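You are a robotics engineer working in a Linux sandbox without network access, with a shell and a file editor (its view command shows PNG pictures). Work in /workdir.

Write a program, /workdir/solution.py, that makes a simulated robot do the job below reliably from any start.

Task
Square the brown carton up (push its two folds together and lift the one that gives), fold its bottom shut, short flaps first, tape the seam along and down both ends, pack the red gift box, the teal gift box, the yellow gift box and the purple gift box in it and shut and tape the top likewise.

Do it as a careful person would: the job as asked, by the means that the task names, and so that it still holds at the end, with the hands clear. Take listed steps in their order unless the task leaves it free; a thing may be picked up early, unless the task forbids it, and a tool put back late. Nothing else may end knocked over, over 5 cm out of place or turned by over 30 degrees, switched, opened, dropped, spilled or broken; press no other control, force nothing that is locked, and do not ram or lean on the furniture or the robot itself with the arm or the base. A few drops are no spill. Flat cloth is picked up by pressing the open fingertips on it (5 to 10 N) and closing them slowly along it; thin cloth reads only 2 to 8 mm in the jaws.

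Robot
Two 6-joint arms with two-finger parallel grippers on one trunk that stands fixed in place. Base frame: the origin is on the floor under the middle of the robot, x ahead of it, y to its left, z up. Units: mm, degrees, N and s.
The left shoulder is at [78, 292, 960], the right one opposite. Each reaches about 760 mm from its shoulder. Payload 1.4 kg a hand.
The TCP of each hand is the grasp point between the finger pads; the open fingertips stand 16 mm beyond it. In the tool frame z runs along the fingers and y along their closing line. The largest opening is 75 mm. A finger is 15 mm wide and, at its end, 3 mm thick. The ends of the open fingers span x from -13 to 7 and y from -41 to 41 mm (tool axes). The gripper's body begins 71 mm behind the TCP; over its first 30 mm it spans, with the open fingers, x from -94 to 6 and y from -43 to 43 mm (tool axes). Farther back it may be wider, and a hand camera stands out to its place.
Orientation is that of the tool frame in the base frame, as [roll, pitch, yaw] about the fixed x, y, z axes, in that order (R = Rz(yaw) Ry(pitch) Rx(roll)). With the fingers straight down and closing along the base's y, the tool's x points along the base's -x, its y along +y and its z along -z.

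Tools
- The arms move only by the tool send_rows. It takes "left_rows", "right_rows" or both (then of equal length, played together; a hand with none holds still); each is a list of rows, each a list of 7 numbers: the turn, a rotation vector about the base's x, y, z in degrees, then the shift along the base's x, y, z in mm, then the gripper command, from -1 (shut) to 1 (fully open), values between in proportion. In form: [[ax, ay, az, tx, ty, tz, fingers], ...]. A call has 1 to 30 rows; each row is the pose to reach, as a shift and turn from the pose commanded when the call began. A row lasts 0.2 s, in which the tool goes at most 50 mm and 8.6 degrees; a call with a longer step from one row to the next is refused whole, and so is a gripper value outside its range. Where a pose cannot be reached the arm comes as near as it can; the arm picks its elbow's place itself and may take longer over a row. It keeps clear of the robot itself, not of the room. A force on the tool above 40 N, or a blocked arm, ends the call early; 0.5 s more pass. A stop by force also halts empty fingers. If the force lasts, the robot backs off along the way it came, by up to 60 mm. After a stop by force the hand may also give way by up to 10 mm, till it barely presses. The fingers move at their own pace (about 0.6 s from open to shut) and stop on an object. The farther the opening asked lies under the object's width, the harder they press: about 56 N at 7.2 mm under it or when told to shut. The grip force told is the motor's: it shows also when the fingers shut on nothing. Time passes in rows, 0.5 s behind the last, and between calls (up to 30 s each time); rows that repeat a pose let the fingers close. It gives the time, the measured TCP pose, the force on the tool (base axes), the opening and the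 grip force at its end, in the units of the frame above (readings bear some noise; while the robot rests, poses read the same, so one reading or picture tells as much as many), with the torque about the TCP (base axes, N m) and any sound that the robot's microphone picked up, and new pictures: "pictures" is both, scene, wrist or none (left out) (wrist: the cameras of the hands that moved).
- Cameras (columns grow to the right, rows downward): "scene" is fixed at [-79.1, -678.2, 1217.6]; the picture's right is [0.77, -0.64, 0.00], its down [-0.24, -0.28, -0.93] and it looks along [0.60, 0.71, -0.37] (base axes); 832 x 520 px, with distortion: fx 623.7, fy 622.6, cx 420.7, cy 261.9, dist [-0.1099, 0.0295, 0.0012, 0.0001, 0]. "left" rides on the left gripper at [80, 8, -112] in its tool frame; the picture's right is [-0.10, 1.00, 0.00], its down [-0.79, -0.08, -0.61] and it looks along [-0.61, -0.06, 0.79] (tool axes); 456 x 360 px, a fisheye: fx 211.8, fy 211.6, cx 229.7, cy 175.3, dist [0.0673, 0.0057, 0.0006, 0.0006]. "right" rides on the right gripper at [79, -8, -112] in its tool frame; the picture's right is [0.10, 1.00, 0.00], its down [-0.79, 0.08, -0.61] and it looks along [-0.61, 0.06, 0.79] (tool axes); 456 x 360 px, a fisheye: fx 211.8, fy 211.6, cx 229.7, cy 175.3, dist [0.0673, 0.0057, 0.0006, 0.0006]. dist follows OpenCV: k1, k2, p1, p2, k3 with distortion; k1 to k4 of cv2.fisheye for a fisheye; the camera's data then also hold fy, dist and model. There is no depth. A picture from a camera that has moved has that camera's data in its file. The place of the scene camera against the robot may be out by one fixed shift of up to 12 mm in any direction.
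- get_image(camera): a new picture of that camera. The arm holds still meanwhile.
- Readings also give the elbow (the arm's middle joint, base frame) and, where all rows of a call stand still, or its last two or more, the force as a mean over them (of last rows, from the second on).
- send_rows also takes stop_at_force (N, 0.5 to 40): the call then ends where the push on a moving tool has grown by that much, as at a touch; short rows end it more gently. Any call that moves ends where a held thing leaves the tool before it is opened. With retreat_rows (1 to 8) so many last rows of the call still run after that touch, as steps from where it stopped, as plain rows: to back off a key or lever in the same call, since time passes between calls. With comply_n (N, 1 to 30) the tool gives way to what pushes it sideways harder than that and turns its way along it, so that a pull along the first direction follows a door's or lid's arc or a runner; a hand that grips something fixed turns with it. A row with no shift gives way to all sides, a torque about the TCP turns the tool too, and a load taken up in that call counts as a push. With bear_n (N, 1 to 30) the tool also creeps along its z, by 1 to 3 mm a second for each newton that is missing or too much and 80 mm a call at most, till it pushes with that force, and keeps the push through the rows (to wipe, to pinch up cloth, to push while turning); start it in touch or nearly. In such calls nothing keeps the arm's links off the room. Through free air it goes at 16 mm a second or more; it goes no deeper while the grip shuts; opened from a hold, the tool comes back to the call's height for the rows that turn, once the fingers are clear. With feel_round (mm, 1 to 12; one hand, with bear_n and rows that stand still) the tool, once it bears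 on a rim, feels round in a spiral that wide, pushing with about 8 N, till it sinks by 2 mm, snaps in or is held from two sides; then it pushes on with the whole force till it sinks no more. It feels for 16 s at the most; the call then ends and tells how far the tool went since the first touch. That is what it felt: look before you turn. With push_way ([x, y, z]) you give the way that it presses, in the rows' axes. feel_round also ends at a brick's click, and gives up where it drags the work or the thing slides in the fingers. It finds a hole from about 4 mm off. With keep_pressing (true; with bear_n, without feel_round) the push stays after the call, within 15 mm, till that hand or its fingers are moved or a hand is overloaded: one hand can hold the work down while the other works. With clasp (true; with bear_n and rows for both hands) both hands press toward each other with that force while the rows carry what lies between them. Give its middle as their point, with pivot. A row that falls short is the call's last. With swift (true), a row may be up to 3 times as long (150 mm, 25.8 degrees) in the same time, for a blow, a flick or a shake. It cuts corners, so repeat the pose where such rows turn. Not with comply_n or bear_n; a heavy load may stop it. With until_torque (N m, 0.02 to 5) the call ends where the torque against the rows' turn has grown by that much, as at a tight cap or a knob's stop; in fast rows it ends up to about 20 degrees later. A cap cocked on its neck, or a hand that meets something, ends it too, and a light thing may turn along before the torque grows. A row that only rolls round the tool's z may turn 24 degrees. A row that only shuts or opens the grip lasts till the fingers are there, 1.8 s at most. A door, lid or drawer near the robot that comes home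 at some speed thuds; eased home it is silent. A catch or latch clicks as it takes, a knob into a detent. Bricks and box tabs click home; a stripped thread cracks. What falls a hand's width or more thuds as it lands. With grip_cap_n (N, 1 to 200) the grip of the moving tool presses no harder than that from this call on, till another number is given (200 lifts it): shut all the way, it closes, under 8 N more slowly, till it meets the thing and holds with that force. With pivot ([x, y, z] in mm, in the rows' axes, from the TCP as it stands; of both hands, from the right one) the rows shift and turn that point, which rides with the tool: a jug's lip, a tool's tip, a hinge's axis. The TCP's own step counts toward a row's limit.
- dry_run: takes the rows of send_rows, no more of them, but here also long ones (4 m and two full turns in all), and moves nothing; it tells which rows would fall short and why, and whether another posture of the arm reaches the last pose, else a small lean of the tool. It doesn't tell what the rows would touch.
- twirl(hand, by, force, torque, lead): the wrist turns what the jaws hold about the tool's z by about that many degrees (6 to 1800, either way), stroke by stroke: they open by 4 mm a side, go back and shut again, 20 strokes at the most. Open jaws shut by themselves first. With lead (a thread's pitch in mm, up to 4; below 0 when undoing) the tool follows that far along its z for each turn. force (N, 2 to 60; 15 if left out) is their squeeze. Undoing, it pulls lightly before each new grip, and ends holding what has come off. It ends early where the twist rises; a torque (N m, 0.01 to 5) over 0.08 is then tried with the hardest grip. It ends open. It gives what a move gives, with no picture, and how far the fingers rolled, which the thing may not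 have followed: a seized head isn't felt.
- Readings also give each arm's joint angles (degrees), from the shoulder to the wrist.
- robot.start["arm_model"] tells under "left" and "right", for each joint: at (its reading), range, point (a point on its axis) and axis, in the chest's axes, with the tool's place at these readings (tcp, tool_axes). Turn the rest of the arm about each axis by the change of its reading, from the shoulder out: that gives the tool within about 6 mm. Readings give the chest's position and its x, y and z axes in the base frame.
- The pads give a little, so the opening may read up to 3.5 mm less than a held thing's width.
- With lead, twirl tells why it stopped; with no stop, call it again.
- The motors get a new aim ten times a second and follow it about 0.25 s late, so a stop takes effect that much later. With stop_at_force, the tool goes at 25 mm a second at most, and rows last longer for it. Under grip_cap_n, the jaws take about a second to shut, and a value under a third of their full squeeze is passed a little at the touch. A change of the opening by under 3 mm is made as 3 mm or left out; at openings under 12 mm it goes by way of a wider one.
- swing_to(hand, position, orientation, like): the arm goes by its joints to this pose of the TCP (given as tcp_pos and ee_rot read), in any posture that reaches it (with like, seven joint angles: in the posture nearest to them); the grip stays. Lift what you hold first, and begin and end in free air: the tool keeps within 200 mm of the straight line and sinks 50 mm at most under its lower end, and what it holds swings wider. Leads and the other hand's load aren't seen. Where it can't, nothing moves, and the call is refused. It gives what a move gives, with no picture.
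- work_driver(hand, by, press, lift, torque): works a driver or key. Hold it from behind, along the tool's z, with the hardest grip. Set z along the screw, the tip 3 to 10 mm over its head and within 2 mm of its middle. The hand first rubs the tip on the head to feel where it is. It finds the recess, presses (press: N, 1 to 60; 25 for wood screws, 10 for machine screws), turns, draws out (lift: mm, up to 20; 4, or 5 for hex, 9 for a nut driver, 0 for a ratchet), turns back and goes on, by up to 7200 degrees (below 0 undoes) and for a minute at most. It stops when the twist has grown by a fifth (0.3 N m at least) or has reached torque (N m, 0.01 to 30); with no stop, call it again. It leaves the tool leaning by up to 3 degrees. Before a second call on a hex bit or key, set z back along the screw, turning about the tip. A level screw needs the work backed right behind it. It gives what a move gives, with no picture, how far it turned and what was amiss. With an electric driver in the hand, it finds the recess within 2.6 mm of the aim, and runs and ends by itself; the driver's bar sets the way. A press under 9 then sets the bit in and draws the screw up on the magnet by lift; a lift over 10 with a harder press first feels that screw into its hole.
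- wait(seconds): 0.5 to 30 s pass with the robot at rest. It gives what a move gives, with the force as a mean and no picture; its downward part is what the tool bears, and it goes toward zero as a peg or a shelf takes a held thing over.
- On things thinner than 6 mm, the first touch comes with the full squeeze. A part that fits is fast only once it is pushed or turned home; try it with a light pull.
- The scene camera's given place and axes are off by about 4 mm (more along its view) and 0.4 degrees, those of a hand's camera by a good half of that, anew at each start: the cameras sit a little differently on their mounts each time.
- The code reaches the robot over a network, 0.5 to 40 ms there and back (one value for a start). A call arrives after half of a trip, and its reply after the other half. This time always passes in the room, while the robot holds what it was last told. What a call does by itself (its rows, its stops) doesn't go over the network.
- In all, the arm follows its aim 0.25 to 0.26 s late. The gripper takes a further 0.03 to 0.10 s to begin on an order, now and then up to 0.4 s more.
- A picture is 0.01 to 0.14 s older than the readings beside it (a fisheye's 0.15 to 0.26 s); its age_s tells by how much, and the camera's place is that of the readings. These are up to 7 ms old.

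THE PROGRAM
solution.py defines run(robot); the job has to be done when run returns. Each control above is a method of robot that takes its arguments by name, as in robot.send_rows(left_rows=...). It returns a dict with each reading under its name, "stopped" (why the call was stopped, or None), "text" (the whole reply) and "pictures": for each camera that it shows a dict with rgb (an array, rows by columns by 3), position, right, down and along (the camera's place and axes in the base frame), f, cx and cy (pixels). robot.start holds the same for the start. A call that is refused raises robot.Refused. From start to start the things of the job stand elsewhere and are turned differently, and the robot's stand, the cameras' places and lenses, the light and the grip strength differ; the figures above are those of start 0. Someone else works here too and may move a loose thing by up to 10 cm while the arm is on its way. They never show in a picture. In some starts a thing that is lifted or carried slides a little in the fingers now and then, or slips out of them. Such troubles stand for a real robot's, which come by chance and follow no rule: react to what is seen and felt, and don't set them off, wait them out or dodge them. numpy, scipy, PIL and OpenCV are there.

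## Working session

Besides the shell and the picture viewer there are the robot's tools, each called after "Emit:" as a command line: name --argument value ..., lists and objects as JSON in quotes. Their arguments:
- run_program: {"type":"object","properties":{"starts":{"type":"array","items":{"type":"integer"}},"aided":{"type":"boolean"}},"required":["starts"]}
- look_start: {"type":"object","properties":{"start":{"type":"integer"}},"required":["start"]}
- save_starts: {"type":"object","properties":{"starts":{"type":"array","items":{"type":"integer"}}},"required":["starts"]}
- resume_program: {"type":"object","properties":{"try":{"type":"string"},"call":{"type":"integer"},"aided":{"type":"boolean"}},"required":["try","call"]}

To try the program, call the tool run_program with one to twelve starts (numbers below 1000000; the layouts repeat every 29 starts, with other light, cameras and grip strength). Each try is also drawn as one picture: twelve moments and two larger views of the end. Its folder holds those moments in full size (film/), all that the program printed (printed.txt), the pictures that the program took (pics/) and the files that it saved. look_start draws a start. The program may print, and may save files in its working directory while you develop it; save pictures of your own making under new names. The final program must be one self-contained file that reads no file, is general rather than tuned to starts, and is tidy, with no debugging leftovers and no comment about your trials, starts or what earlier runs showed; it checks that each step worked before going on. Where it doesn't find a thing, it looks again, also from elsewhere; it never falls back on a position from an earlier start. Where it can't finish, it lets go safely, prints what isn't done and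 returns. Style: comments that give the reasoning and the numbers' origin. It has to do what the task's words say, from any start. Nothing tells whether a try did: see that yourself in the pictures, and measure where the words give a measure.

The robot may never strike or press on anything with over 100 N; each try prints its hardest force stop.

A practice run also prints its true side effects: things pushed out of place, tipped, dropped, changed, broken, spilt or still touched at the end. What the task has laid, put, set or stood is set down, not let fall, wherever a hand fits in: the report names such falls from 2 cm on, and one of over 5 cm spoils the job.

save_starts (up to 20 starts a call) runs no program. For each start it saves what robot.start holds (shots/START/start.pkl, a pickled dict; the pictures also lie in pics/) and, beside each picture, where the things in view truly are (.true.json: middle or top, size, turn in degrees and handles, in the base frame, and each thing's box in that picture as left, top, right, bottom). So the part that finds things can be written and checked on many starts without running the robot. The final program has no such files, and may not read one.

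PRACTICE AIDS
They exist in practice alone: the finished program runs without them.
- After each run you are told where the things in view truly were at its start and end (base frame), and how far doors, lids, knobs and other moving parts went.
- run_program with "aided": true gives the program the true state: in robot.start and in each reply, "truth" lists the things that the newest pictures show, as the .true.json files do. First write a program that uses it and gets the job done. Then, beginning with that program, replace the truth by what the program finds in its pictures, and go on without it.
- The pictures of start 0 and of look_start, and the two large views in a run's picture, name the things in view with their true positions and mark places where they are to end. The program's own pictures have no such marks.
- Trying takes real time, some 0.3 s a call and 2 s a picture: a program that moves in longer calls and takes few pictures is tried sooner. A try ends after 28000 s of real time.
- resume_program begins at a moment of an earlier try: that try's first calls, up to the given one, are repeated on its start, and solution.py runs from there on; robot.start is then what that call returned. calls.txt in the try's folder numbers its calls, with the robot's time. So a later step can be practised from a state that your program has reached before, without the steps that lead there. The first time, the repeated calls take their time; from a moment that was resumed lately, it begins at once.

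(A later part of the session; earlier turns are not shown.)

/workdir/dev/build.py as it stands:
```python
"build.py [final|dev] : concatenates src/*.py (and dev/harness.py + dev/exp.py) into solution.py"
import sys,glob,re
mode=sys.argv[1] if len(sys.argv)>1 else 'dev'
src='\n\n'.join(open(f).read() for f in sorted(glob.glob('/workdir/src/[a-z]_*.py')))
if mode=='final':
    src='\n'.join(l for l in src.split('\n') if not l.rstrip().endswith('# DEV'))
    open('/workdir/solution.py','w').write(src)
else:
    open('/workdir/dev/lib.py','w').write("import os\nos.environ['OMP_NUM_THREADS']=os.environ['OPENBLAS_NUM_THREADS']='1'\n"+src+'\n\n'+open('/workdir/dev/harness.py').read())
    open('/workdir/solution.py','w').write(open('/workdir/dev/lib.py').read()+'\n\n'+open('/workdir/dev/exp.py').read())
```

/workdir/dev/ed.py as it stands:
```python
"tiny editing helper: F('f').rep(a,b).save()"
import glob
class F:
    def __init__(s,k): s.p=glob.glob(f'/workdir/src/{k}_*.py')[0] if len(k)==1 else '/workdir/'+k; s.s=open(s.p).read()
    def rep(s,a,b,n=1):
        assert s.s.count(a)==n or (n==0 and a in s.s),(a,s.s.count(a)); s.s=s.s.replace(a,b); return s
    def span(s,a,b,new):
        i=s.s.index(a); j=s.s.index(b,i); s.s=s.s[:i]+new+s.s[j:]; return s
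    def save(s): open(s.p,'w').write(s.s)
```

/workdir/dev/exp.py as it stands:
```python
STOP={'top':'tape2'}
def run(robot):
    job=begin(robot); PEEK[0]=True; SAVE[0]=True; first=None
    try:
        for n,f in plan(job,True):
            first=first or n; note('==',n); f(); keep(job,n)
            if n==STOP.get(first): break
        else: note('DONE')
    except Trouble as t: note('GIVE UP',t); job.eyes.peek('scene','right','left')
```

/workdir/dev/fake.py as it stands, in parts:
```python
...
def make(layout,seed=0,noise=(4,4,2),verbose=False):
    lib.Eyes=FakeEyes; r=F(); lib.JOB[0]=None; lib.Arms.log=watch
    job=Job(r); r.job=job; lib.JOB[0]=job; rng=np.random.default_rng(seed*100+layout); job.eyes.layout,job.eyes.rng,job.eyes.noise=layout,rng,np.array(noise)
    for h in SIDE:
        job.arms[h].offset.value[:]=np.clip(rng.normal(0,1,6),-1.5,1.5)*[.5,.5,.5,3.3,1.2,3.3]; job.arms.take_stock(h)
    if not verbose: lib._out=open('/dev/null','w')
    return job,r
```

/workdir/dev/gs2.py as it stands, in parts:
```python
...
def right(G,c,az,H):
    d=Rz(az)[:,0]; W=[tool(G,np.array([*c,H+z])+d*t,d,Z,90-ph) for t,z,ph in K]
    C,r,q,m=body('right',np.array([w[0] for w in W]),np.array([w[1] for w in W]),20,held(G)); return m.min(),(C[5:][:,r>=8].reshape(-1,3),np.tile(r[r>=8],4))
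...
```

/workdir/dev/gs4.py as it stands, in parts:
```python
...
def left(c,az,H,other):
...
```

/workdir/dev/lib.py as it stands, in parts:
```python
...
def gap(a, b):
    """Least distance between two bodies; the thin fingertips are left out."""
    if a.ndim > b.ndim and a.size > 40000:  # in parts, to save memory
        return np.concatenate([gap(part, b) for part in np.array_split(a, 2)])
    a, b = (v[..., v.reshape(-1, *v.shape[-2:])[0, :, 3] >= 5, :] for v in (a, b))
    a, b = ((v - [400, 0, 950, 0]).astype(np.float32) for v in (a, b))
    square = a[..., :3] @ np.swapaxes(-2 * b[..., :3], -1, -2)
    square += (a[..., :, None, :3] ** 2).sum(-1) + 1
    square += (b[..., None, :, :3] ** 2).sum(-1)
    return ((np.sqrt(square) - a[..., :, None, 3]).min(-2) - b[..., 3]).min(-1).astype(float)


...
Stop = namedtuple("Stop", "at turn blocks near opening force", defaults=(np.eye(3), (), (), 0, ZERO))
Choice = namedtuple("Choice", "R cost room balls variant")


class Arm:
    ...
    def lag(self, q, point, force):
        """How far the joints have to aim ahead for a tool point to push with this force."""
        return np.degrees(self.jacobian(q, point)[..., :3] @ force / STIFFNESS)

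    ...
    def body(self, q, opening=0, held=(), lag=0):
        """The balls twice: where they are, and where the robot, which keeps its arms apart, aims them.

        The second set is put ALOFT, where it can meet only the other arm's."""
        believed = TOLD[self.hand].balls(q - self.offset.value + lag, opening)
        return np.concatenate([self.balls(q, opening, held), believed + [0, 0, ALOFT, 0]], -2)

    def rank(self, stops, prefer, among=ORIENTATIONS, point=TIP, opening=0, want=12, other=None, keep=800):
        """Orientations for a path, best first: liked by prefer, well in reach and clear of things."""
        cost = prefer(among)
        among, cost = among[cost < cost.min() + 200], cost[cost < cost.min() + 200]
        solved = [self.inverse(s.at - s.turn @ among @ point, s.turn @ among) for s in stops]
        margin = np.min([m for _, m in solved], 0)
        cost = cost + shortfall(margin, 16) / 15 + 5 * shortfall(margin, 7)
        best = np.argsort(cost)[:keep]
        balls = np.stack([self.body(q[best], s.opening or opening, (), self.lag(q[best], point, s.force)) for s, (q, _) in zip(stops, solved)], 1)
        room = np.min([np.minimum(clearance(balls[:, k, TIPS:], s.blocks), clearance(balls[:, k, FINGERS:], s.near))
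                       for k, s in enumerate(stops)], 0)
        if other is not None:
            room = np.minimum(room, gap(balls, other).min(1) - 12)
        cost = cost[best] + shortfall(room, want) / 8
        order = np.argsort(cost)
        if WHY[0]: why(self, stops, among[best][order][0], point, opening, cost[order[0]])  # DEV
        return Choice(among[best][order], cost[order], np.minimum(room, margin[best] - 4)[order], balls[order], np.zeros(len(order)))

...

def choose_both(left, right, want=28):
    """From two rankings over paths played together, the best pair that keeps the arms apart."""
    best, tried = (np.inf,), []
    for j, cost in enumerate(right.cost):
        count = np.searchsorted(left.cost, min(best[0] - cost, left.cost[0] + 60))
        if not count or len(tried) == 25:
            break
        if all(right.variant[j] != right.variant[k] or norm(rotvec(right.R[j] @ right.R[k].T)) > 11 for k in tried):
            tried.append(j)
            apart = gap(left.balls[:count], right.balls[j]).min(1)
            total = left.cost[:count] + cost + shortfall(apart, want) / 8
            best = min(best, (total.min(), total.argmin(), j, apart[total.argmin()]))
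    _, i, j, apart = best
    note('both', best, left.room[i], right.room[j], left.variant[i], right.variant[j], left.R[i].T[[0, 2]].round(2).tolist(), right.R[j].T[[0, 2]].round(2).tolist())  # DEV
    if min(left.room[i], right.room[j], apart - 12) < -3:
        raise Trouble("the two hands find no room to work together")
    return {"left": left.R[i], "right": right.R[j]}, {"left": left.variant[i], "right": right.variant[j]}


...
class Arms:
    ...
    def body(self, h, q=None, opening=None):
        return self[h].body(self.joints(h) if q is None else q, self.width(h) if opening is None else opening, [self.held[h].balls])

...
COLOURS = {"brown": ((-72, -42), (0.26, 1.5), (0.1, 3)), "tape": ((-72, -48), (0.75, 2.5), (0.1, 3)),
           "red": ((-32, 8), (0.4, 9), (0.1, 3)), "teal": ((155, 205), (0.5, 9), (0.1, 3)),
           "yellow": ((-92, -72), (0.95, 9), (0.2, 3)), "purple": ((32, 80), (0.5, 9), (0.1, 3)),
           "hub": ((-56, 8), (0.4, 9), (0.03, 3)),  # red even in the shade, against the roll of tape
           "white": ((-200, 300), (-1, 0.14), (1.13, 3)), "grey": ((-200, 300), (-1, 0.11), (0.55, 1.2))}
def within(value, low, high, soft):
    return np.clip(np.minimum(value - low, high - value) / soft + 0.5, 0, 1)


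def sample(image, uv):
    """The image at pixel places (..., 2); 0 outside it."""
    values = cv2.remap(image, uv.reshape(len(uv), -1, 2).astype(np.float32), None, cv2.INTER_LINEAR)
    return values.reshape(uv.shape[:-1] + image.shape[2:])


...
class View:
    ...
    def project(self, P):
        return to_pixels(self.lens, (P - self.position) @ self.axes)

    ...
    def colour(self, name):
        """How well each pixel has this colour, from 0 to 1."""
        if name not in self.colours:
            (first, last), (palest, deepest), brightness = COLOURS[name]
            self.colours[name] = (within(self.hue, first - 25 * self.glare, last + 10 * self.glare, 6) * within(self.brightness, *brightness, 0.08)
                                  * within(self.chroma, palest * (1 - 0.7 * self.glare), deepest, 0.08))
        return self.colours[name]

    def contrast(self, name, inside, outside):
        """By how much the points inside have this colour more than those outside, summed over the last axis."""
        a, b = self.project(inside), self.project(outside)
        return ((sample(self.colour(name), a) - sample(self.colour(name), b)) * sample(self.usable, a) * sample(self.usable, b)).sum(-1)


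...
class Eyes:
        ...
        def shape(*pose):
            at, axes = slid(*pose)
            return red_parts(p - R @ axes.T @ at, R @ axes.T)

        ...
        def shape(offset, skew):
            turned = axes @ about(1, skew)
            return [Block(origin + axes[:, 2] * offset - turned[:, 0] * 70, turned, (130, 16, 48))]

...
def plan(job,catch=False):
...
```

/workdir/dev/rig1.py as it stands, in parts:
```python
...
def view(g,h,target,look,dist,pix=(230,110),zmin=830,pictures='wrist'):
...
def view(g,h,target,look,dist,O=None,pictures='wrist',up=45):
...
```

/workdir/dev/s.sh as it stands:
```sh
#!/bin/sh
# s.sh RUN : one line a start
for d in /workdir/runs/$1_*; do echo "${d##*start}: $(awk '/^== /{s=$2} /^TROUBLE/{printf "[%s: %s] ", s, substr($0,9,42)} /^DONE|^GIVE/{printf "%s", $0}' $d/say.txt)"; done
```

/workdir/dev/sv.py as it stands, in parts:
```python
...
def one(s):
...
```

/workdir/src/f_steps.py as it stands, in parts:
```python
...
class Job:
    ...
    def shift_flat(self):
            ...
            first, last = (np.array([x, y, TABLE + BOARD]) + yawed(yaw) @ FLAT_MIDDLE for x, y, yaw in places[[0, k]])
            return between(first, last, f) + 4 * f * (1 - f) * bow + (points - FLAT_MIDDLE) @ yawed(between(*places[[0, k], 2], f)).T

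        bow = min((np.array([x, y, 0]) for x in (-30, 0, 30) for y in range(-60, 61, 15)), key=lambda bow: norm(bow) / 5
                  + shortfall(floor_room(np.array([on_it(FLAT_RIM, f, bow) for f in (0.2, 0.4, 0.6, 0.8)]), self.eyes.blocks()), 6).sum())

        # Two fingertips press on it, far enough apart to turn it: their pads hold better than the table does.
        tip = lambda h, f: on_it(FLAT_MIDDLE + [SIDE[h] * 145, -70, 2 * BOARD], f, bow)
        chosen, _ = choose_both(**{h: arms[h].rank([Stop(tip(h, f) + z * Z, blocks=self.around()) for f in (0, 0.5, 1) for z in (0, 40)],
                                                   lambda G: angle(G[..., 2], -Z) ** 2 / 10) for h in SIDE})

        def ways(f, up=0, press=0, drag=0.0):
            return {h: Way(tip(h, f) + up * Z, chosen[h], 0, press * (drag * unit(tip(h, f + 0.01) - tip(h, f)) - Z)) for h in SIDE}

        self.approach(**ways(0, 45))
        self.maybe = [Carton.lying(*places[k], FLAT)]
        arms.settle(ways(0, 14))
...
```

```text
truly, at the start (base frame, mm): red gift box middle [582.0, 63.0, 786.0], turned 108.0 degrees; brown carton inside top [475.0, -165.0, 818.0], turned -90.0 degrees; teal gift box middle [557.0, 160.0, 786.0], turned 101.0 degrees; yellow gift box middle [485.0, 38.0, 786.0], turned 103.0 degrees; purple gift box middle [460.0, 135.0, 786.0], turned 110.0 degrees; brown carton left bottom flap middle [435.0, -130.0, 748.0], turned to 0.0 degrees (shut 90.0, open 0.0); brown carton front bottom flap middle [431.0, -165.0, 742.0], turned to 0.0 degrees (shut 90.0, open 0.0); brown carton left wall middle [520.0, -130.0, 748.0], turned to 2.0 degrees (shut 90.0, open 0.0); brown carton back bottom flap middle [431.0, -315.0, 751.0], turned to 0.0 degrees (shut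 90.0, open 0.0); gift board middle [521.0, 99.0, 744.0], turned 105.0 degrees; brown carton right bottom flap middle [435.0, -350.0, 744.0], turned to -0.0 degrees (shut 90.0, open 0.0); brown carton back wall middle [520.0, -315.0, 751.0], turned to 178.0 degrees (shut 90.0, open 0.0); brown carton left top flap middle [605.0, -130.0, 748.0], turned to 0.0 degrees (shut 90.0, open 0.0); brown carton right wall middle [520.0, -350.0, 744.0], turned to 2.0 degrees (shut 90.0, open 0.0); brown carton front top flap middle [609.0, -165.0, 742.0], turned to 0.0 degrees (shut 90.0, open 0.0); brown carton back top flap middle [609.0, -315.0, 751.0], turned to 0.0 degrees (shut 90.0, open 0.0)
truly, at the end (base frame, mm): brown carton middle [559.0, -148.0, 792.0], turned -55.0 degrees; brown carton left top flap middle [456.0, -134.0, 839.0], turned to 90.0 degrees (shut 90.0, open 0.0); brown carton left wall middle [433.0, -103.0, 792.0], turned to 87.8 degrees (shut 90.0, open 0.0); brown carton back top flap middle [468.0, -219.0, 843.0], turned to 90.2 degrees (shut 90.0, open 0.0); brown carton back wall middle [437.0, -241.0, 792.0], turned to 92.2 degrees (shut 90.0, open 0.0); brown carton front top flap middle [528.0, -170.0, 843.0], turned to 90.3 degrees (shut 90.0, open 0.0); brown carton back bottom flap middle [468.0, -219.0, 742.0], turned to 90.0 degrees (shut 90.0, open 0.0); brown carton right top flap middle [540.0, -255.0, 839.0], turned to 90.6 degrees (shut 90.0, open 0.0); gift board middle [521.0, 99.0, 744.0], turned 105.0 degrees; brown carton right wall middle [563.0, -286.0, 792.0], turned to 87.8 degrees (shut 90.0, open 0.0)
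truly, parts that move: brown carton left bottom flap turns from 90 (shut) to 0 (open) degrees: 0 at the start, 0 to 153.9 on the way, 89.7 at the end; brown carton front bottom flap turns from 90 (shut) to 0 (open) degrees: 0 at the start, -1 to 90.4 on the way, 90 at the end; brown carton left wall turns from 90 (shut) to 0 (open) degrees: 2 at the start, 2 to 133.8 on the way, 87.8 at the end; brown carton back bottom flap turns from 90 (shut) to 0 (open) degrees: 0 at the start, -11.5 to 90.4 on the way, 90 at the end; brown carton right bottom flap turns from 90 (shut) to 0 (open) degrees: -0 at the start, -2.1 to 153.7 on the way, 89.8 at the end; brown carton back wall turns from 90 (shut) to 0 (open) degrees: 178 at the start, 46.2 to 178 on the way, 92.2 at the end; brown carton left top flap turns from 90 (shut) to 0 (open) degrees: 0 at the start, 0 to 102 on the way, 90 at the end; brown carton right wall turns from 90 (shut) to 0 (open) degrees: 2 at the start, 2 to 133.8 on the way, 87.8 at the end

start 275: the program ran to its end; ended at 1349 s after 739 calls; force stops 0; side effects: none; picture: runs/101_start275/film.png
truly, at the start (base frame, mm): red gift box middle [487.0, 185.0, 786.0], turned -85.0 degrees; brown carton inside top [470.0, -165.0, 818.0], turned -94.0 degrees; teal gift box middle [491.0, 85.0, 786.0], turned -92.0 degrees; yellow gift box middle [587.0, 189.0, 786.0], turned -90.0 degrees; purple gift box middle [591.0, 89.0, 786.0], turned -83.0 degrees; brown carton left bottom flap middle [432.0, -127.0, 748.0], turned to 0.0 degrees (shut 90.0, open 0.0); brown carton front bottom flap middle [425.0, -162.0, 742.0], turned to 0.0 degrees (shut 90.0, open 0.0); gift board middle [539.0, 137.0, 744.0], turned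 -88.0 degrees; brown carton left wall middle [516.0, -133.0, 748.0], turned to 2.0 degrees (shut 90.0, open 0.0); brown carton back bottom flap middle [415.0, -311.0, 751.0], turned to 0.0 degrees (shut 90.0, open 0.0); brown carton right bottom flap middle [417.0, -347.0, 744.0], turned to -0.0 degrees (shut 90.0, open 0.0); brown carton back wall middle [504.0, -317.0, 751.0], turned to 178.0 degrees (shut 90.0, open 0.0); brown carton left top flap middle [601.0, -138.0, 748.0], turned to 0.0 degrees (shut 90.0, open 0.0); brown carton front top flap middle [603.0, -174.0, 742.0], turned to 0.0 degrees (shut 90.0, open 0.0); brown carton right wall middle [502.0, -353.0, 744.0], turned to 2.0 degrees (shut 90.0, open 0.0)
truly, at the end (base frame, mm): brown carton middle [541.0, -118.0, 792.0], turned -56.0 degrees; brown carton left top flap middle [437.0, -101.0, 839.0], turned to 90.0 degrees (shut 90.0, open 0.0); brown carton back top flap middle [446.0, -184.0, 843.0], turned to 90.2 degrees (shut 90.0, open 0.0); brown carton left wall middle [415.0, -69.0, 792.0], turned to 89.6 degrees (shut 90.0, open 0.0); brown carton back wall middle [415.0, -205.0, 792.0], turned to 90.4 degrees (shut 90.0, open 0.0); brown carton front top flap middle [510.0, -139.0, 843.0], turned to 90.3 degrees (shut 90.0, open 0.0); brown carton right top flap middle [519.0, -222.0, 839.0], turned to 90.0 degrees (shut 90.0, open 0.0); brown carton back bottom flap middle [446.0, -184.0, 742.0], turned to 90.0 degrees (shut 90.0, open 0.0); brown carton right wall middle [541.0, -254.0, 792.0], turned to 89.6 degrees (shut 90.0, open 0.0); gift board middle [539.0, 137.0, 744.0], turned -88.0 degrees
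truly, parts that move: brown carton left bottom flap turns from 90 (shut) to 0 (open) degrees: 0 at the start, 0 to 152.5 on the way, 89.7 at the end; brown carton front bottom flap turns from 90 (shut) to 0 (open) degrees: 0 at the start, -0.8 to 90.4 on the way, 90.3 at the end; brown carton left wall turns from 90 (shut) to 0 (open) degrees: 2 at the start, 2 to 135 on the way, 89.6 at the end; brown carton back bottom flap turns from 90 (shut) to 0 (open) degrees: 0 at the start, -11.9 to 90.4 on the way, 90 at the end; brown carton right bottom flap turns from 90 (shut) to 0 (open) degrees: -0 at the start, -0.8 to 149.6 on the way, 89.7 at the end; brown carton back wall turns from 90 (shut) to 0 (open) degrees: 178 at the start, 45 to 178 on the way, 90.4 at the end; brown carton left top flap turns from 90 (shut) to 0 (open) degrees: 0 at the start, 0 to 102.5 on the way, 90 at the end; brown carton front top flap turns from 90 (shut) to 0 (open) degrees: 0 at the start, -9 to 90.3 on the way, 90.3 at the end
Trouble: the gun has slid in the fingers
Trouble: not where it was: yellow

start 277: the program ran to its end; ended at 1232 s after 680 calls; force stops 0; side effects: none; picture: runs/101_start277/film.png
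truly, at the start (base frame, mm): brown carton middle [435.0, -85.0, 742.0], turned -77.0 degrees; red gift box middle [450.0, 111.0, 786.0], turned -1.0 degrees; brown carton inside top [392.0, -95.0, 818.0], turned -77.0 degrees; teal gift box middle [550.0, 105.0, 786.0], turned -8.0 degrees; yellow gift box middle [457.0, 211.0, 786.0], turned -6.0 degrees; purple gift box middle [556.0, 205.0, 786.0], turned 1.0 degrees; brown carton left bottom flap middle [345.0, -70.0, 748.0], turned to 0.0 degrees (shut 90.0, open 0.0); brown carton front bottom flap middle [349.0, -105.0, 742.0], turned to 0.0 degrees (shut 90.0, open 0.0); brown carton left wall middle [427.0, -51.0, 748.0], turned to 2.0 degrees (shut 90.0, open 0.0); brown carton back bottom flap middle [384.0, -251.0, 751.0], turned to 0.0 degrees (shut 90.0, open 0.0); gift board middle [503.0, 158.0, 744.0], turned -4.0 degrees; brown carton right bottom flap middle [396.0, -284.0, 744.0], turned to -0.0 degrees (shut 90.0, open 0.0); brown carton back wall middle [470.0, -231.0, 751.0], turned to 178.0 degrees (shut 90.0, open 0.0); brown carton left top flap middle [510.0, -31.0, 748.0], turned to 0.0 degrees (shut 90.0, open 0.0); brown carton right wall middle [478.0, -265.0, 744.0], turned to 2.0 degrees (shut 90.0, open 0.0); brown carton front top flap middle [522.0, -64.0, 742.0], turned to 0.0 degrees (shut 90.0, open 0.0)
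truly, at the end (base frame, mm): brown carton left top flap middle [438.0, -96.0, 839.0], turned to 90.0 degrees (shut 90.0, open 0.0); brown carton back top flap middle [448.0, -181.0, 843.0], turned to 90.2 degrees (shut 90.0, open 0.0); brown carton left wall middle [416.0, -65.0, 792.0], turned to 88.1 degrees (shut 90.0, open 0.0); brown carton back wall middle [417.0, -203.0, 792.0], turned to 91.9 degrees (shut 90.0, open 0.0); brown carton front top flap middle [509.0, -133.0, 843.0], turned to 90.3 degrees (shut 90.0, open 0.0); brown carton right top flap middle [520.0, -219.0, 839.0], turned to 90.3 degrees (shut 90.0, open 0.0); brown carton back bottom flap middle [448.0, -181.0, 742.0], turned to 90.0 degrees (shut 90.0, open 0.0); gift board middle [503.0, 158.0, 744.0], turned -4.0 degrees; brown carton right wall middle [542.0, -250.0, 792.0], turned to 88.1 degrees (shut 90.0, open 0.0)
truly, parts that move: brown carton left bottom flap turns from 90 (shut) to 0 (open) degrees: 0 at the start, 0 to 153.1 on the way, 89.7 at the end; brown carton front bottom flap turns from 90 (shut) to 0 (open) degrees: 0 at the start, -1 to 90.4 on the way, 90 at the end; brown carton left wall turns from 90 (shut) to 0 (open) degrees: 2 at the start, 2 to 135 on the way, 88.1 at the end; brown carton back bottom flap turns from 90 (shut) to 0 (open) degrees: 0 at the start, -16.8 to 90.4 on the way, 90 at the end; brown carton right bottom flap turns from 90 (shut) to 0 (open) degrees: -0 at the start, -2.4 to 147 on the way, 89.7 at the end; brown carton back wall turns from 90 (shut) to 0 (open) degrees: 178 at the start, 45 to 178 on the way, 91.9 at the end; brown carton left top flap turns from 90 (shut) to 0 (open) degrees: 0 at the start, 0 to 102.5 on the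 way, 90 at the end; brown carton right wall turns from 90 (shut) to 0 (open) degrees: 2 at the start, 2 to 135 on the way, 88.1 at the end

start 279: the program ran to its end; ended at 1262 s after 672 calls; force stops 0; side effects: none; picture: runs/101_start279/film.png
truly, at the start (base frame, mm): red gift box middle [557.0, 249.0, 786.0], turned -100.0 degrees; brown carton inside top [468.0, -95.0, 818.0], turned -84.0 degrees; teal gift box middle [534.0, 151.0, 786.0], turned -107.0 degrees; yellow gift box middle [654.0, 225.0, 786.0], turned -105.0 degrees; purple gift box middle [631.0, 128.0, 786.0], turned -98.0 degrees; brown carton left bottom flap middle [424.0, -65.0, 748.0], turned to 0.0 degrees (shut 90.0, open 0.0); brown carton front bottom flap middle [424.0, -100.0, 742.0], turned to 0.0 degrees (shut 90.0, open 0.0); brown carton left wall middle [508.0, -55.0, 748.0], turned to 2.0 degrees (shut 90.0, open 0.0); brown carton back bottom flap middle [441.0, -249.0, 751.0], turned to 0.0 degrees (shut 90.0, open 0.0); gift board middle [594.0, 188.0, 744.0], turned -103.0 degrees; brown carton right bottom flap middle [449.0, -284.0, 744.0], turned to -0.0 degrees (shut 90.0, open 0.0); brown carton back wall middle [529.0, -239.0, 751.0], turned to 178.0 degrees (shut 90.0, open 0.0); brown carton left top flap middle [593.0, -46.0, 748.0], turned to 0.0 degrees (shut 90.0, open 0.0); brown carton right wall middle [533.0, -274.0, 744.0], turned to 2.0 degrees (shut 90.0, open 0.0)
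truly, at the end (base frame, mm): brown carton left top flap middle [440.0, -97.0, 839.0], turned to 90.0 degrees (shut 90.0, open 0.0); brown carton back top flap middle [450.0, -181.0, 843.0], turned to 90.2 degrees (shut 90.0, open 0.0); brown carton left wall middle [418.0, -66.0, 792.0], turned to 89.4 degrees (shut 90.0, open 0.0); brown carton back wall middle [418.0, -202.0, 792.0], turned to 90.6 degrees (shut 90.0, open 0.0); brown carton front top flap middle [513.0, -136.0, 843.0], turned to 90.3 degrees (shut 90.0, open 0.0); brown carton right top flap middle [523.0, -219.0, 839.0], turned to 90.5 degrees (shut 90.0, open 0.0); brown carton back bottom flap middle [450.0, -181.0, 742.0], turned to 90.0 degrees (shut 90.0, open 0.0); brown carton right wall middle [545.0, -251.0, 792.0], turned to 89.4 degrees (shut 90.0, open 0.0); gift board middle [594.0, 188.0, 744.0], turned -103.0 degrees
truly, parts that move: brown carton left bottom flap turns from 90 (shut) to 0 (open) degrees: 0 at the start, 0 to 151.1 on the way, 89.7 at the end; brown carton front bottom flap turns from 90 (shut) to 0 (open) degrees: 0 at the start, -1.3 to 90.4 on the way, 90.2 at the end; brown carton left wall turns from 90 (shut) to 0 (open) degrees: 2 at the start, 2 to 135 on the way, 89.4 at the end; brown carton back bottom flap turns from 90 (shut) to 0 (open) degrees: 0 at the start, -10.7 to 90.4 on the way, 90 at the end; brown carton right bottom flap turns from 90 (shut) to 0 (open) degrees: -0 at the start, -1.5 to 147 on the way, 89.7 at the end; brown carton back wall turns from 90 (shut) to 0 (open) degrees: 178 at the start, 45 to 178 on the way, 90.6 at the end; brown carton left top flap turns from 90 (shut) to 0 (open) degrees: 0 at the start, 0 to 102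 on the way, 90 at the end; brown carton right wall turns from 90 (shut) to 0 (open) degrees: 2 at the start, 2 to 135 on the way, 89.4 at the end

start 280: the program ran to its end; ended at 1257 s after 695 calls; force stops 0; side effects: none; picture: runs/101_start280/film.png
truly, at the start (base frame, mm): brown carton middle [444.0, -88.0, 742.0], turned -79.0 degrees; red gift box middle [548.0, 157.0, 786.0], turned 105.0 degrees; brown carton inside top [400.0, -96.0, 818.0], turned -79.0 degrees; teal gift box middle [527.0, 255.0, 786.0], turned 98.0 degrees; yellow gift box middle [450.0, 136.0, 786.0], turned 100.0 degrees; purple gift box middle [429.0, 234.0, 786.0], turned 107.0 degrees; brown carton left bottom flap middle [354.0, -69.0, 748.0], turned to 0.0 degrees (shut 90.0, open 0.0); brown carton front bottom flap middle [357.0, -105.0, 742.0], turned to 0.0 degrees (shut 90.0, open 0.0); gift board middle [489.0, 196.0, 744.0], turned 102.0 degrees; brown carton left wall middle [438.0, -53.0, 748.0], turned to 2.0 degrees (shut 90.0, open 0.0); brown carton back bottom flap middle [386.0, -252.0, 751.0], turned to 0.0 degrees (shut 90.0, open 0.0); brown carton left top flap middle [521.0, -37.0, 748.0], turned to 0.0 degrees (shut 90.0, open 0.0); brown carton front top flap middle [531.0, -71.0, 742.0], turned to 0.0 degrees (shut 90.0, open 0.0); brown carton right bottom flap middle [396.0, -285.0, 744.0], turned to -0.0 degrees (shut 90.0, open 0.0); brown carton back wall middle [473.0, -235.0, 751.0], turned to 178.0 degrees (shut 90.0, open 0.0); brown carton right wall middle [479.0, -269.0, 744.0], turned to 2.0 degrees (shut 90.0, open 0.0)
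truly, at the end (base frame, mm): brown carton left top flap middle [441.0, -97.0, 839.0], turned to 90.0 degrees (shut 90.0, open 0.0); brown carton back top flap middle [452.0, -179.0, 843.0], turned to 90.2 degrees (shut 90.0, open 0.0); brown carton left wall middle [419.0, -66.0, 792.0], turned to 89.7 degrees (shut 90.0, open 0.0); brown carton back wall middle [421.0, -201.0, 792.0], turned to 90.3 degrees (shut 90.0, open 0.0); brown carton front top flap middle [515.0, -134.0, 843.0], turned to 90.3 degrees (shut 90.0, open 0.0); brown carton right top flap middle [526.0, -217.0, 839.0], turned to 90.3 degrees (shut 90.0, open 0.0); brown carton back bottom flap middle [452.0, -179.0, 742.0], turned to 90.0 degrees (shut 90.0, open 0.0); gift board middle [489.0, 196.0, 744.0], turned 102.0 degrees; brown carton right wall middle [548.0, -248.0, 792.0], turned to 89.7 degrees (shut 90.0, open 0.0)
truly, parts that move: brown carton left bottom flap turns from 90 (shut) to 0 (open) degrees: 0 at the start, 0 to 154 on the way, 89.7 at the end; brown carton front bottom flap turns from 90 (shut) to 0 (open) degrees: 0 at the start, -1.3 to 90.4 on the way, 90.3 at the end; brown carton left wall turns from 90 (shut) to 0 (open) degrees: 2 at the start, 2 to 135 on the way, 89.7 at the end; brown carton back bottom flap turns from 90 (shut) to 0 (open) degrees: 0 at the start, -14.3 to 90.4 on the way, 90 at the end; brown carton left top flap turns from 90 (shut) to 0 (open) degrees: 0 at the start, -0.2 to 102.7 on the way, 90 at the end; brown carton front top flap turns from 90 (shut) to 0 (open) degrees: 0 at the start, -12.4 to 90.3 on the way, 90.3 at the end; brown carton right bottom flap turns from 90 (shut) to 0 (open) degrees: -0 at the start, -2.3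 to 147.6 on the way, 89.7 at the end; brown carton back wall turns from 90 (shut) to 0 (open) degrees: 178 at the start, 45 to 178 on the way, 90.3 at the end

start 284: the program ran to its end; ended at 1177 s after 657 calls; force stops 0; side effects: none; picture: runs/101_start284/film.png
truly, at the start (base frame, mm): brown carton middle [480.0, -175.0, 742.0], turned -78.0 degrees; red gift box middle [505.0, 147.0, 786.0], turned 175.0 degrees; brown carton inside top [437.0, -185.0, 818.0], turned -78.0 degrees; teal gift box middle [406.0, 161.0, 786.0], turned 168.0 degrees; yellow gift box middle [491.0, 48.0, 786.0], turned 170.0 degrees; purple gift box middle [392.0, 62.0, 786.0], turned 177.0 degrees; brown carton left bottom flap middle [390.0, -159.0, 748.0], turned to 0.0 degrees (shut 90.0, open 0.0); brown carton front bottom flap middle [394.0, -194.0, 742.0], turned to 0.0 degrees (shut 90.0, open 0.0); gift board middle [448.0, 104.0, 744.0], turned 172.0 degrees; brown carton left wall middle [473.0, -141.0, 748.0], turned to 2.0 degrees (shut 90.0, open 0.0); brown carton back bottom flap middle [426.0, -341.0, 751.0], turned to 0.0 degrees (shut 90.0, open 0.0); brown carton left top flap middle [556.0, -122.0, 748.0], turned to 0.0 degrees (shut 90.0, open 0.0); brown carton front top flap middle [567.0, -156.0, 742.0], turned to 0.0 degrees (shut 90.0, open 0.0); brown carton right bottom flap middle [437.0, -374.0, 744.0], turned to -0.0 degrees (shut 90.0, open 0.0); brown carton back wall middle [513.0, -321.0, 751.0], turned to 178.0 degrees (shut 90.0, open 0.0); brown carton right wall middle [520.0, -356.0, 744.0], turned to 2.0 degrees (shut 90.0, open 0.0)
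truly, at the end (base frame, mm): brown carton middle [534.0, -130.0, 792.0], turned -55.0 degrees; brown carton left top flap middle [430.0, -115.0, 839.0], turned to 90.0 degrees (shut 90.0, open 0.0); brown carton back top flap middle [441.0, -200.0, 843.0], turned to 90.2 degrees (shut 90.0, open 0.0); brown carton left wall middle [408.0, -85.0, 792.0], turned to 88.6 degrees (shut 90.0, open 0.0); brown carton back wall middle [410.0, -221.0, 792.0], turned to 91.4 degrees (shut 90.0, open 0.0); brown carton front top flap middle [503.0, -152.0, 843.0], turned to 90.3 degrees (shut 90.0, open 0.0); brown carton right top flap middle [514.0, -237.0, 839.0], turned to 90.8 degrees (shut 90.0, open 0.0); brown carton back bottom flap middle [441.0, -200.0, 742.0], turned to 90.0 degrees (shut 90.0, open 0.0); gift board middle [448.0, 104.0, 744.0], turned 172.0 degrees; brown carton right wall middle [536.0, -268.0, 792.0], turned to 88.7 degrees (shut 90.0, open 0.0)
truly, parts that move: brown carton left bottom flap turns from 90 (shut) to 0 (open) degrees: 0 at the start, 0 to 150.8 on the way, 89.7 at the end; brown carton front bottom flap turns from 90 (shut) to 0 (open) degrees: 0 at the start, -1 to 90.4 on the way, 90 at the end; brown carton left wall turns from 90 (shut) to 0 (open) degrees: 2 at the start, 2 to 135 on the way, 88.6 at the end; brown carton back bottom flap turns from 90 (shut) to 0 (open) degrees: 0 at the start, -12 to 90.4 on the way, 90 at the end; brown carton left top flap turns from 90 (shut) to 0 (open) degrees: 0 at the start, 0 to 101.7 on the way, 90 at the end; brown carton front top flap turns from 90 (shut) to 0 (open) degrees: 0 at the start, -13.2 to 90.3 on the way, 90.3 at the end; brown carton right bottom flap turns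 from 90 (shut) to 0 (open) degrees: -0 at the start, -0.3 to 151.5 on the way, 89.7 at the end; brown carton back wall turns from 90 (shut) to 0 (open) degrees: 178 at the start, 45 to 178 on the way, 91.4 at the end
```

```bash
cd /workdir; dev/s.sh 101; tail -12 runs/101_start270/say.txt | cut -c1-220; echo; cat runs/101_start270/printed.txt | tail; tail -5 runs/101_start270/calls.txt; ls -la --time-style=full-iso runs/101_start270 | tail -5; for d in runs/101_*; do echo $d $(grep "^guard tape_o\|^guard cut" $d/say.txt | awk '{printf "%s:%s ", substr($2,6), $3}'); done; dmesg 2>/dev/null | tail -3
```

```text
263: DONE
266: DONE
268: [pack0: not where it was: red] DONE
269: DONE
270: 
271: [pack2: not where it was: yellow] [tape2: the gun has slid in the fingers] [tape2: something is in the right hand's way] DONE
274: DONE
275: [tape: the gun has slid in the fingers] [pack2: not where it was: yellow] DONE
277: DONE
279: DONE
280: DONE
284: DONE
      (484,-150,792)y-56 BBF=90 BTF=6 FBF=90 LBF=90 RW=88 p(2,-32,-57)1/0 r(-71,52,-54)1/0 t(-3,50,-57)1/0 t90 y(-73,-33,-54)1/0
inside purple 22.2 99.4
travel {'left': (272, 32), 'right': (289, 23)}
563 994s l(-445,18,149) e(0,-1,-1) F(0,0,1) o75 r(-162,-168,153) e(0,1,3) F(0,0,-2) o75  
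search brown [ 479.5 -152.   -59.5] 21.1
  locate brown [ 479.5 -152.   -56.3   91.5    1.6    4.7    6.4    1.3] 83 217
LOOK 83 [ 479.5 -152.   -56.3   91.5    1.6    4.7    6.4    1.3] up
   err [-5.  -1.5  0.5] -0.4 corner 88.5 LBF=90 FBF=90 BBF=90 BTF=6
check gun [ 4.2 -5.1  0.1  0.   0. ] 77 104
567 995s  
=== KEPT pack3 at call 567
== top

563 993.5 s send_rows
564 993.6 s get_image
565 993.7 s get_image
566 993.7 s get_image
567 995.0 s wait
-rw-r--r--   1 agent agent  506539 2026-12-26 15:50:02.113692567 +0000 take78.pkl
-rw-r--r--   1 agent agent  506538 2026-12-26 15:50:02.727122690 +0000 take79.pkl
-rw-r--r--   1 agent agent  503359 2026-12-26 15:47:16.716039245 +0000 take8.pkl
-rw-r--r--   1 agent agent  506638 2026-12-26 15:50:18.324930631 +0000 take82.pkl
-rw-r--r--   1 agent agent  506621 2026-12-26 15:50:19.166080410 +0000 take83.pkl
runs/101_start263 on:27 :30 :25 off:26 off:26 :27
runs/101_start266 on:22 off:15 off:15 off:24 :18 :29
runs/101_start268 on:19 off:30 :27
runs/101_start269 off:26 off:26 :28
runs/101_start270
runs/101_start271 on:20 off:28 off:29
runs/101_start274 on:27 on:26 :26
runs/101_start275 on:29 off:23 off:23 :23
runs/101_start277 on:23 off:23 off:23 :25 :26
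runs/101_start279 off:24 off:25 off:28 :23 :27 on:27 off:22 off:22 :22
runs/101_start280 off:27 off:27
runs/101_start284 on:28
```

```bash
cd /workdir/dev; cat > mem.py <<'E'
import sys; sys.path.insert(0,'/workdir/dev')
from fake import *
import tracemalloc,resource
job,r=make(int(sys.argv[1])); print('base rss',resource.getrusage(0).ru_maxrss>>10); tracemalloc.start()
for name,f in plan(job):
    tracemalloc.reset_peak(); t=time.process_time(); f(); print(f'{name}:{tracemalloc.get_traced_memory()[1]>>20}MB/{time.process_time()-t:.1f}s',end=' ')
print('rss',resource.getrusage(0).ru_maxrss>>10)
E
(python3 mem.py 9 & python3 mem.py 18; wait) 2>&1 | tail; cat sv.py
```

```text
base rss 96
survey:7MB/0.1s open:91MB/8.6s open2:81MB/5.0s stand:23MB/2.7s square:20MB/4.7s short:278MB/6.1s long:20MB/2.0s long2:20MB/1.8s tape:169MB/11.7s tip:100MB/5.1s up:23MB/1.8s pack0:22MB/1.8s pack0:22MB/2.5s pack1:22MB/1.9s pack1:22MB/3.2s pack2:19MB/1.4s pack2:22MB/2.4s pack3:31MB/1.8s pack3:22MB/2.4s top:294MB/8.3s toplong:9MB/0.8s tape2:169MB/8.2s home:7MB/1.0s rss 444
base rss 96
survey:7MB/0.1s open:91MB/7.0s open2:81MB/5.6s stand:23MB/2.7s square:20MB/4.6s short:278MB/5.8s long:20MB/2.1s long2:20MB/1.8s tape:169MB/11.4s tip:100MB/5.4s up:23MB/1.8s pack0:22MB/1.8s pack0:22MB/3.2s pack1:12MB/1.4s pack1:22MB/2.9s back:84MB/4.3s pack2:22MB/1.7s pack2:22MB/2.5s pack3:22MB/1.7s pack3:22MB/2.4s top:294MB/9.0s toplong:9MB/0.9s tape2:169MB/8.1s home:7MB/1.0s rss 426
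"sv.py RUN START..: the survey again, offline, from saved pictures"
from fake import *
import glob,io
def one(s):
    d=f'/workdir/runs/{sys.argv[1]}_start{s}'; T=[pickle.load(open(f,'rb')) for f in sorted(glob.glob(d+'/take*.pkl'),key=lambda f:int(f.split('take')[-1][:-4]))[:20]]
    job,r=make(0); lib._out=out=io.StringIO(); A=job.arms
    for h in SIDE: A[h].offset.value[:]=0
    e=Eyes.__new__(Eyes); e.__dict__.update(dec(T[0][6],A)); e.arms=A; TRUTH.clear(); [TRUTH.update(t[4]) for t in T]
    st=dec(T[0][6],A); e.cameras=CAM(T,A)
    n=[k for k,t in enumerate(T) if t[0]=='scene'][1]
    e.tour=lambda b:[View(e.cameras[t[0]],*t[1:4]) for t in T[:n+1]]
    try: e.survey()
    except Trouble as t: note(t)
    return str(s)+' '+'\n'.join(l[:230] for l in out.getvalue().split('\n') if l[:4] in('fits','flat','not ') or 'locate' in l and len(sys.argv)==3)
def CAM(T,A):
    C={'scene':Camera(T[0][1])}
    for h in SIDE:
        t=next(t for t in T if t[0]==h); C[h]=Camera(t[1],A[h],TOLD[h].forward(t[2]-A[h].beyond(t[2])))
    return C
if __name__=='__main__':
    from multiprocessing import Pool
    with Pool(2) as p:
        for x in p.imap(one,sys.argv[2:]): print(x)
```

```bash
cd /workdir/dev; python3 - <<'E'
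from ed import F
f=F('a')
f.rep('''    if a.ndim > b.ndim and a.size > 40000:  # in parts, to save memory''','''    if a.ndim > b.ndim and len(a) > 1 and a.size * b.shape[-2] > 8e6:  # in parts, to save memory''')
f.rep('''Choice = namedtuple("Choice", "R cost room balls variant")
''','''# Orientations for a path, best first. `moments` has, for each stop, the joint angles, their lag and the opening.
Choice = namedtuple("Choice", "R cost room moments variant")
''')
f.rep('''    def rank(self, stops,''','''    def bodies(self, moments):
        return np.stack([self.body(m[:, :6], m[0, 12], (), m[:, 6:12]).astype(np.float32) for m in moments.swapaxes(0, 1)], 1)

    def rank(self, stops,''')
f.rep('''        balls = np.stack([self.body(q[best], s.opening or opening, (), self.lag(q[best], point, s.force)) for s, (q, _) in zip(stops, solved)], 1)
''','''        moments = np.stack([np.c_[q[best], self.lag(q[best], point, s.force), np.full(len(best), s.opening or opening)]
                            for s, (q, _) in zip(stops, solved)], 1)
        balls = self.bodies(moments)
''')
f.rep("margin[best] - 4)[order], balls[order],","margin[best] - 4)[order], moments[order],")
f.rep('''def choose_both(left, right, want=28):''','''def choose_both(arms, left, right, want=28):''')
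f.rep('''    best, tried = (np.inf,), []
    for j, cost in enumerate(right.cost):
        count = np.searchsorted(left.cost, min(best[0] - cost, left.cost[0] + 60))
''','''    best, tried = (np.inf,), []
    lefts = arms["left"].bodies(left.moments[left.cost < left.cost[0] + 60])
    for j, cost in enumerate(right.cost):
        count = np.searchsorted(left.cost[:len(lefts)], best[0] - cost)
''')
f.rep("apart = gap(left.balls[:count], right.balls[j]).min(1)",'''apart = gap(lefts[:count], arms["right"].bodies(right.moments[[j]])[0]).min(1)''')
f.save()
F('f').rep("choose_both(**","choose_both(arms, **",0).save()
E
cd ..; grep -n "choose_both" src/f_steps.py | cut -c1-170; python3 dev/build.py; cd dev; (python3 mem.py 9 & (cat > mem2.py <<'E'
import sys,resource,tracemalloc; sys.argv=['x','101','270','x']
from sv import *
tracemalloc.start(); t=time.process_time(); print(one(270)[:100]); print('survey',tracemalloc.get_traced_memory()[1]>>20,'rss',resource.getrusage(0).ru_maxrss>>10,time.process_time()-t)
E
python3 mem2.py); wait) 2>&1 | tail
```

```text
260:        chosen, _ = choose_both(arms, **{h: arms[h].rank([Stop(tip(h, f) + z * Z, blocks=self.around()) for f in (0, 0.5, 1) for z in (0, 40)],
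438:        chosen, along = choose_both(arms, **{h: merged({s * u: ranking(h, s * u) for u in (40, 55, 70)}) for h, s in SIDE.items()})
492:        chosen, variant = choose_both(arms, **{h: merged({k: ranking(h, k) for k in range(len(variants[h]))}) for h in SIDE})
841:        chosen, _ = choose_both(arms, **{h: ranking(h) for h in SIDE})
270 fits 94 {'red': 97, 'teal': 94, 'yellow': 97, 'purple': 96, 'gun': 100, 'tape': 95, 'gift': 93, 
survey 217 rss 345 16.526277666000002
base rss 95
survey:7MB/0.1s open:67MB/9.2s open2:67MB/5.6s stand:20MB/3.0s square:20MB/5.1s short:27MB/6.2s long:20MB/2.1s long2:20MB/1.9s tape:31MB/11.5s tip:42MB/5.3s up:20MB/1.7s pack0:20MB/1.7s pack0:20MB/2.3s pack1:20MB/1.7s pack1:20MB/3.0s pack2:17MB/1.3s pack2:20MB/2.2s pack3:28MB/1.6s pack3:20MB/2.1s top:33MB/7.2s toplong:7MB/0.8s tape2:31MB/6.6s home:7MB/0.9s rss 170
```

```bash
cd /workdir/dev; grep -n "colour(" ../src/*.py | cut -c1-220; python3 - <<'E'
from ed import F
f=F('d')
f.span('''    def colour(self, name):''','''    def contrast(self''','''    def colour(self, name, uv):
        """How well these pixel places have this colour, from 0 to 1."""
        if name not in self.colours:
            (first, last), (palest, deepest), brightness = COLOURS[name]
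            self.colours[name] = np.uint8(255 * within(self.hue, first - 25 * self.glare, last + 10 * self.glare, 6)
                                          * within(self.chroma, palest * (1 - 0.7 * self.glare), deepest, 0.08)
                                          * within(self.brightness, *brightness, 0.08))
        return sample(self.colours[name], uv) / np.float32(255)

''')
f.rep("((sample(self.colour(name), a) - sample(self.colour(name), b))","((self.colour(name, a) - self.colour(name, b))")
f.rep("rgb, colour, usable = (sample(image, line) for image in (view.image, view.colour(thing.colour), view.usable))","rgb, colour, usable = sample(view.image, line), view.colour(thing.colour, line), sample(view.usable, line)")
f.save()
f=F('e')
f.rep('sample(v.colour("grey"), v.project(spots))','v.colour("grey", v.project(spots))')
f.rep("sample(view.colour(name), uv)","view.colour(name, uv)",2)
f.save()
E
cd ..; python3 dev/build.py; cd dev; python3 mem2.py; grep "^fits\|^flat" ../runs/101_start270/say.txt | cut -c1-250;  python3 sv.py 101 270 263 | cut -c1-250; grep "^fits\|^flat" ../runs/101_start263/say.txt | cut -c1-250
```

```text
../src/d_vision.py:126:    def colour(self, name):
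../src/d_vision.py:137:        return ((sample(self.colour(name), a) - sample(self.colour(name), b)) * sample(self.usable, a) * sample(self.usable, b)).sum(-1)
../src/d_vision.py:198:    rgb, colour, usable = (sample(image, line) for image in (view.image, view.colour(thing.colour), view.usable))
../src/e_eyes.py:183:        grey = sum(w * sample(v.colour("grey"), v.project(spots)) for v, w in zip(views, weights)).sum(1) / (sum(weights).sum(1) + 1e-6)
../src/e_eyes.py:314:        note('inside', name, 100 * clear.mean(), 100 * clear @ sample(view.colour(name), uv) / (clear.sum() + 1e-6))  # DEV
../src/e_eyes.py:315:        return clear.mean() > 0.5 and clear @ sample(view.colour(name), uv) < 0.05 * clear.sum()
270 fits 94 {'red': 97, 'teal': 94, 'yellow': 97, 'purple': 96, 'gun': 100, 'tape': 95, 'gift': 93, 
survey 165 rss 288 15.365623504
fits 95 {'red': 97, 'teal': 91, 'yellow': 97, 'purple': 96, 'gun': 100, 'tape': 94, 'gift': 93, 'card': 71} card [ 823.7 -190.2    1.2]
flat [-5.4 -2.4 -0.1] red [-4.3 -1.7  0.6] teal [-4.  -1.2  0. ] yellow [-4.8 -1.   0.2] purple [-4.4 -0.3 -0.5] gun [-5.7 -1.2 -0.2] tape [-6.4 -1.8 -0.5] gift [-4.3 -1.4  0.1]
270 fits 94 {'red': 97, 'teal': 94, 'yellow': 97, 'purple': 96, 'gun': 100, 'tape': 95, 'gift': 93, 'card': 72} card [ 823.8 -190.4    1.2]
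flat [-5.3 -2.4 -0.1] red [-4.2 -1.7  0.6] teal [-3.9 -1.1  0.1] yellow [-4.7 -1.   0.3] purple [-4.3 -0.3 -0.5] gun [-5.6 -1.2 -0.2] tape [-6.3 -1.8 -0.5] gift [-4.2 -1.4  0.1]
263 fits 84 {'red': 94, 'teal': 100, 'yellow': 90, 'purple': 27, 'gun': 89, 'tape': 95, 'gift': 94, 'card': 73} card [ 746.4 -131.7  -16.2]
flat [-2.3 -2.4 -0.2] red [-1.6 -1.8 -0.1] teal [-0.7 -0.9  0. ] yellow [-1.3 -0.7  0.1] purple [-0.6 -0.7  0.1] gun [-2.7 -2.5 -0.4] tape [-3.6 -2.3 -0.4] gift [-0.9 -1.6  0.1]
fits 84 {'red': 94, 'teal': 100, 'yellow': 90, 'purple': 27, 'gun': 89, 'tape': 95, 'gift': 95, 'card': 73} card [ 746.6 -131.7  -16.2]
flat [-2.2 -2.4 -0.1] red [-1.6 -1.7 -0.1] teal [-0.6 -0.9  0. ] yellow [-1.2 -0.7  0. ] purple [-0.6 -0.7  0.1] gun [-2.6 -2.5 -0.4] tape [-3.5 -2.3 -0.4] gift [-0.9 -1.6  0.1]
```

```bash
cd /workdir; for s in 271 275; do echo "--- $s"; grep -n "^roller\|^in hand\|TROUBLE\|^== tape\|^band\|^sounds" runs/101_start$s/say.txt | cut -c1-150; done; echo; grep -h "^roller" runs/101_start*/say.txt | tr '\n' ' '
```

```text
--- 271
367:== tape
409:in hand [-5.  -0.7 12.3 -4.7] 83 19
410:roller [-5.5  0.7  2.3]
414:band [-10.5   1.3] 44 16
454:in hand [-9.1 -0.3  6.1 -2.4] 91 20
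455:roller [-9.3  0.3  0.4]
480:sounds [10 3]
822:TROUBLE not where it was: yellow
1091:== tape2
1109:in hand [-2.2 -0.3  7.1 -0.4] 86 19
1110:roller [-0.9  0.3 -6.1]
1114:band [-12.4   2.7] 56 20
1115:TROUBLE the gun has slid in the fingers
1121:in hand [-3.1 -0.5 11.7 -3.6] 77 17
1122:roller [-3.   0.5 -0.4]
1128:TROUBLE something is in the right hand's way
1134:in hand [-2.9 -0.6  6.6  6. ] 88 21
1135:roller [  3.7   0.6 -26.2]
1153:== tape2
1169:in hand [-2.5 -0.4  6.4 -3.5] 91 20
1170:roller [-3.3  0.4  4.7]
1174:band [-3.5  1. ] 55 21
1218:in hand [-7.3 -0.4  6.2 -4.5] 82 18
1219:roller [-8.5  0.4  7.5]
1240:sounds [10 4]
--- 275
364:== tape
406:in hand [-4.7 -0.7  5.5  1.1] 100 22
407:roller [ -2.6   0.7 -10. ]
411:band [-15.8   2.5] 38 15
412:TROUBLE the gun has slid in the fingers
418:in hand [-4.7 -0.7  5.5  1.1] 100 22
419:roller [-2.7  0.7 -9.9]
442:== tape
459:in hand [-1.3 -0.7  2.8 -2.3] 76 16
460:roller [-2.   0.7  4.6]
464:band [-0.4 -0.5] 53 17
504:in hand [-7.2 -0.7  3.3 -4. ] 95 20
505:roller [-8.5  0.7  8.7]
530:sounds [10 2]
809:TROUBLE not where it was: yellow
1072:== tape2
1087:in hand [-1.2 -0.5  5.7 -2.1] 91 20
1088:roller [-1.3  0.5  1.1]
1092:band [-1.4 -0.7] 43 20
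1138:in hand [-1.3 -0.4  5.6 -2.3] 86 19
1139:roller [-1.5  0.4  1.6]
1160:sounds [10 3]

roller [ -5.9   2.9 -10.4] roller [-11.    2.5  -7.2] roller [-2.6  2.6  5.4] roller [-2.7  2.6  5.9] roller [-1.6  0.7  7.2] roller [-1.9  0.3  8.6] roller [-2.7  0.7  6.3] roller [-2.9  0.7  6.5] roller [-1.1  1.5 -1.5] roller [-3.5  1.1  4.7] roller [-0.7  1.5 -0.8] roller [-0.7  1.  -1.1] roller [-4.8  2.2 12.2] roller [-4.3  1.9 10.8] roller [ 3.3  1.9 -1. ] roller [-4.4  2.   1.8] roller [-0.5  2.3 -5.8] roller [-0.7  2.  -5.8] roller [-5.5  0.7  2.3] roller [-9.3  0.3  0.4] roller [-0.9  0.3 -6.1] roller [-3.   0.5 -0.4] roller [  3.7   0.6 -26.2] roller [-3.3  0.4  4.7] roller [-8.5  0.4  7.5] roller [ 1.9  1.5 -2.2] roller [ 1.6  1.1 -1.8] roller [0.4 1.4 1. ] roller [ 1.3  0.8 -1.5] roller [ -2.6   0.7 -10. ] roller [-2.7  0.7 -9.9] roller [-2.   0.7  4.6] roller [-8.5  0.7  8.7] roller [-1.3  0.5  1.1] roller [-1.5  0.4  1.6] roller [-3.4  0.2  3. ] roller [-3.2  0.4  2.7] roller [-4.1  0.7  3.9] roller [-4.4  0.4  4.4] roller [-1.4  1.8  7.7] roller [-1.7  1.8  8.6] roller [-2.8  2.   7.9] roller [-3.3  1.9  9.2] roller [-4.2  1.1 -3. ] roller [-9.4  0.6 -1.9] roller [-0.7  0.9 -4.1] roller [-0.   0.5 -5.2] roller [-6.9  1.4 10.8] roller [-7.   1.3 11.1] roller [-5.7  1.6 11. ] roller [-5.7  1.6 10.8] 
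```

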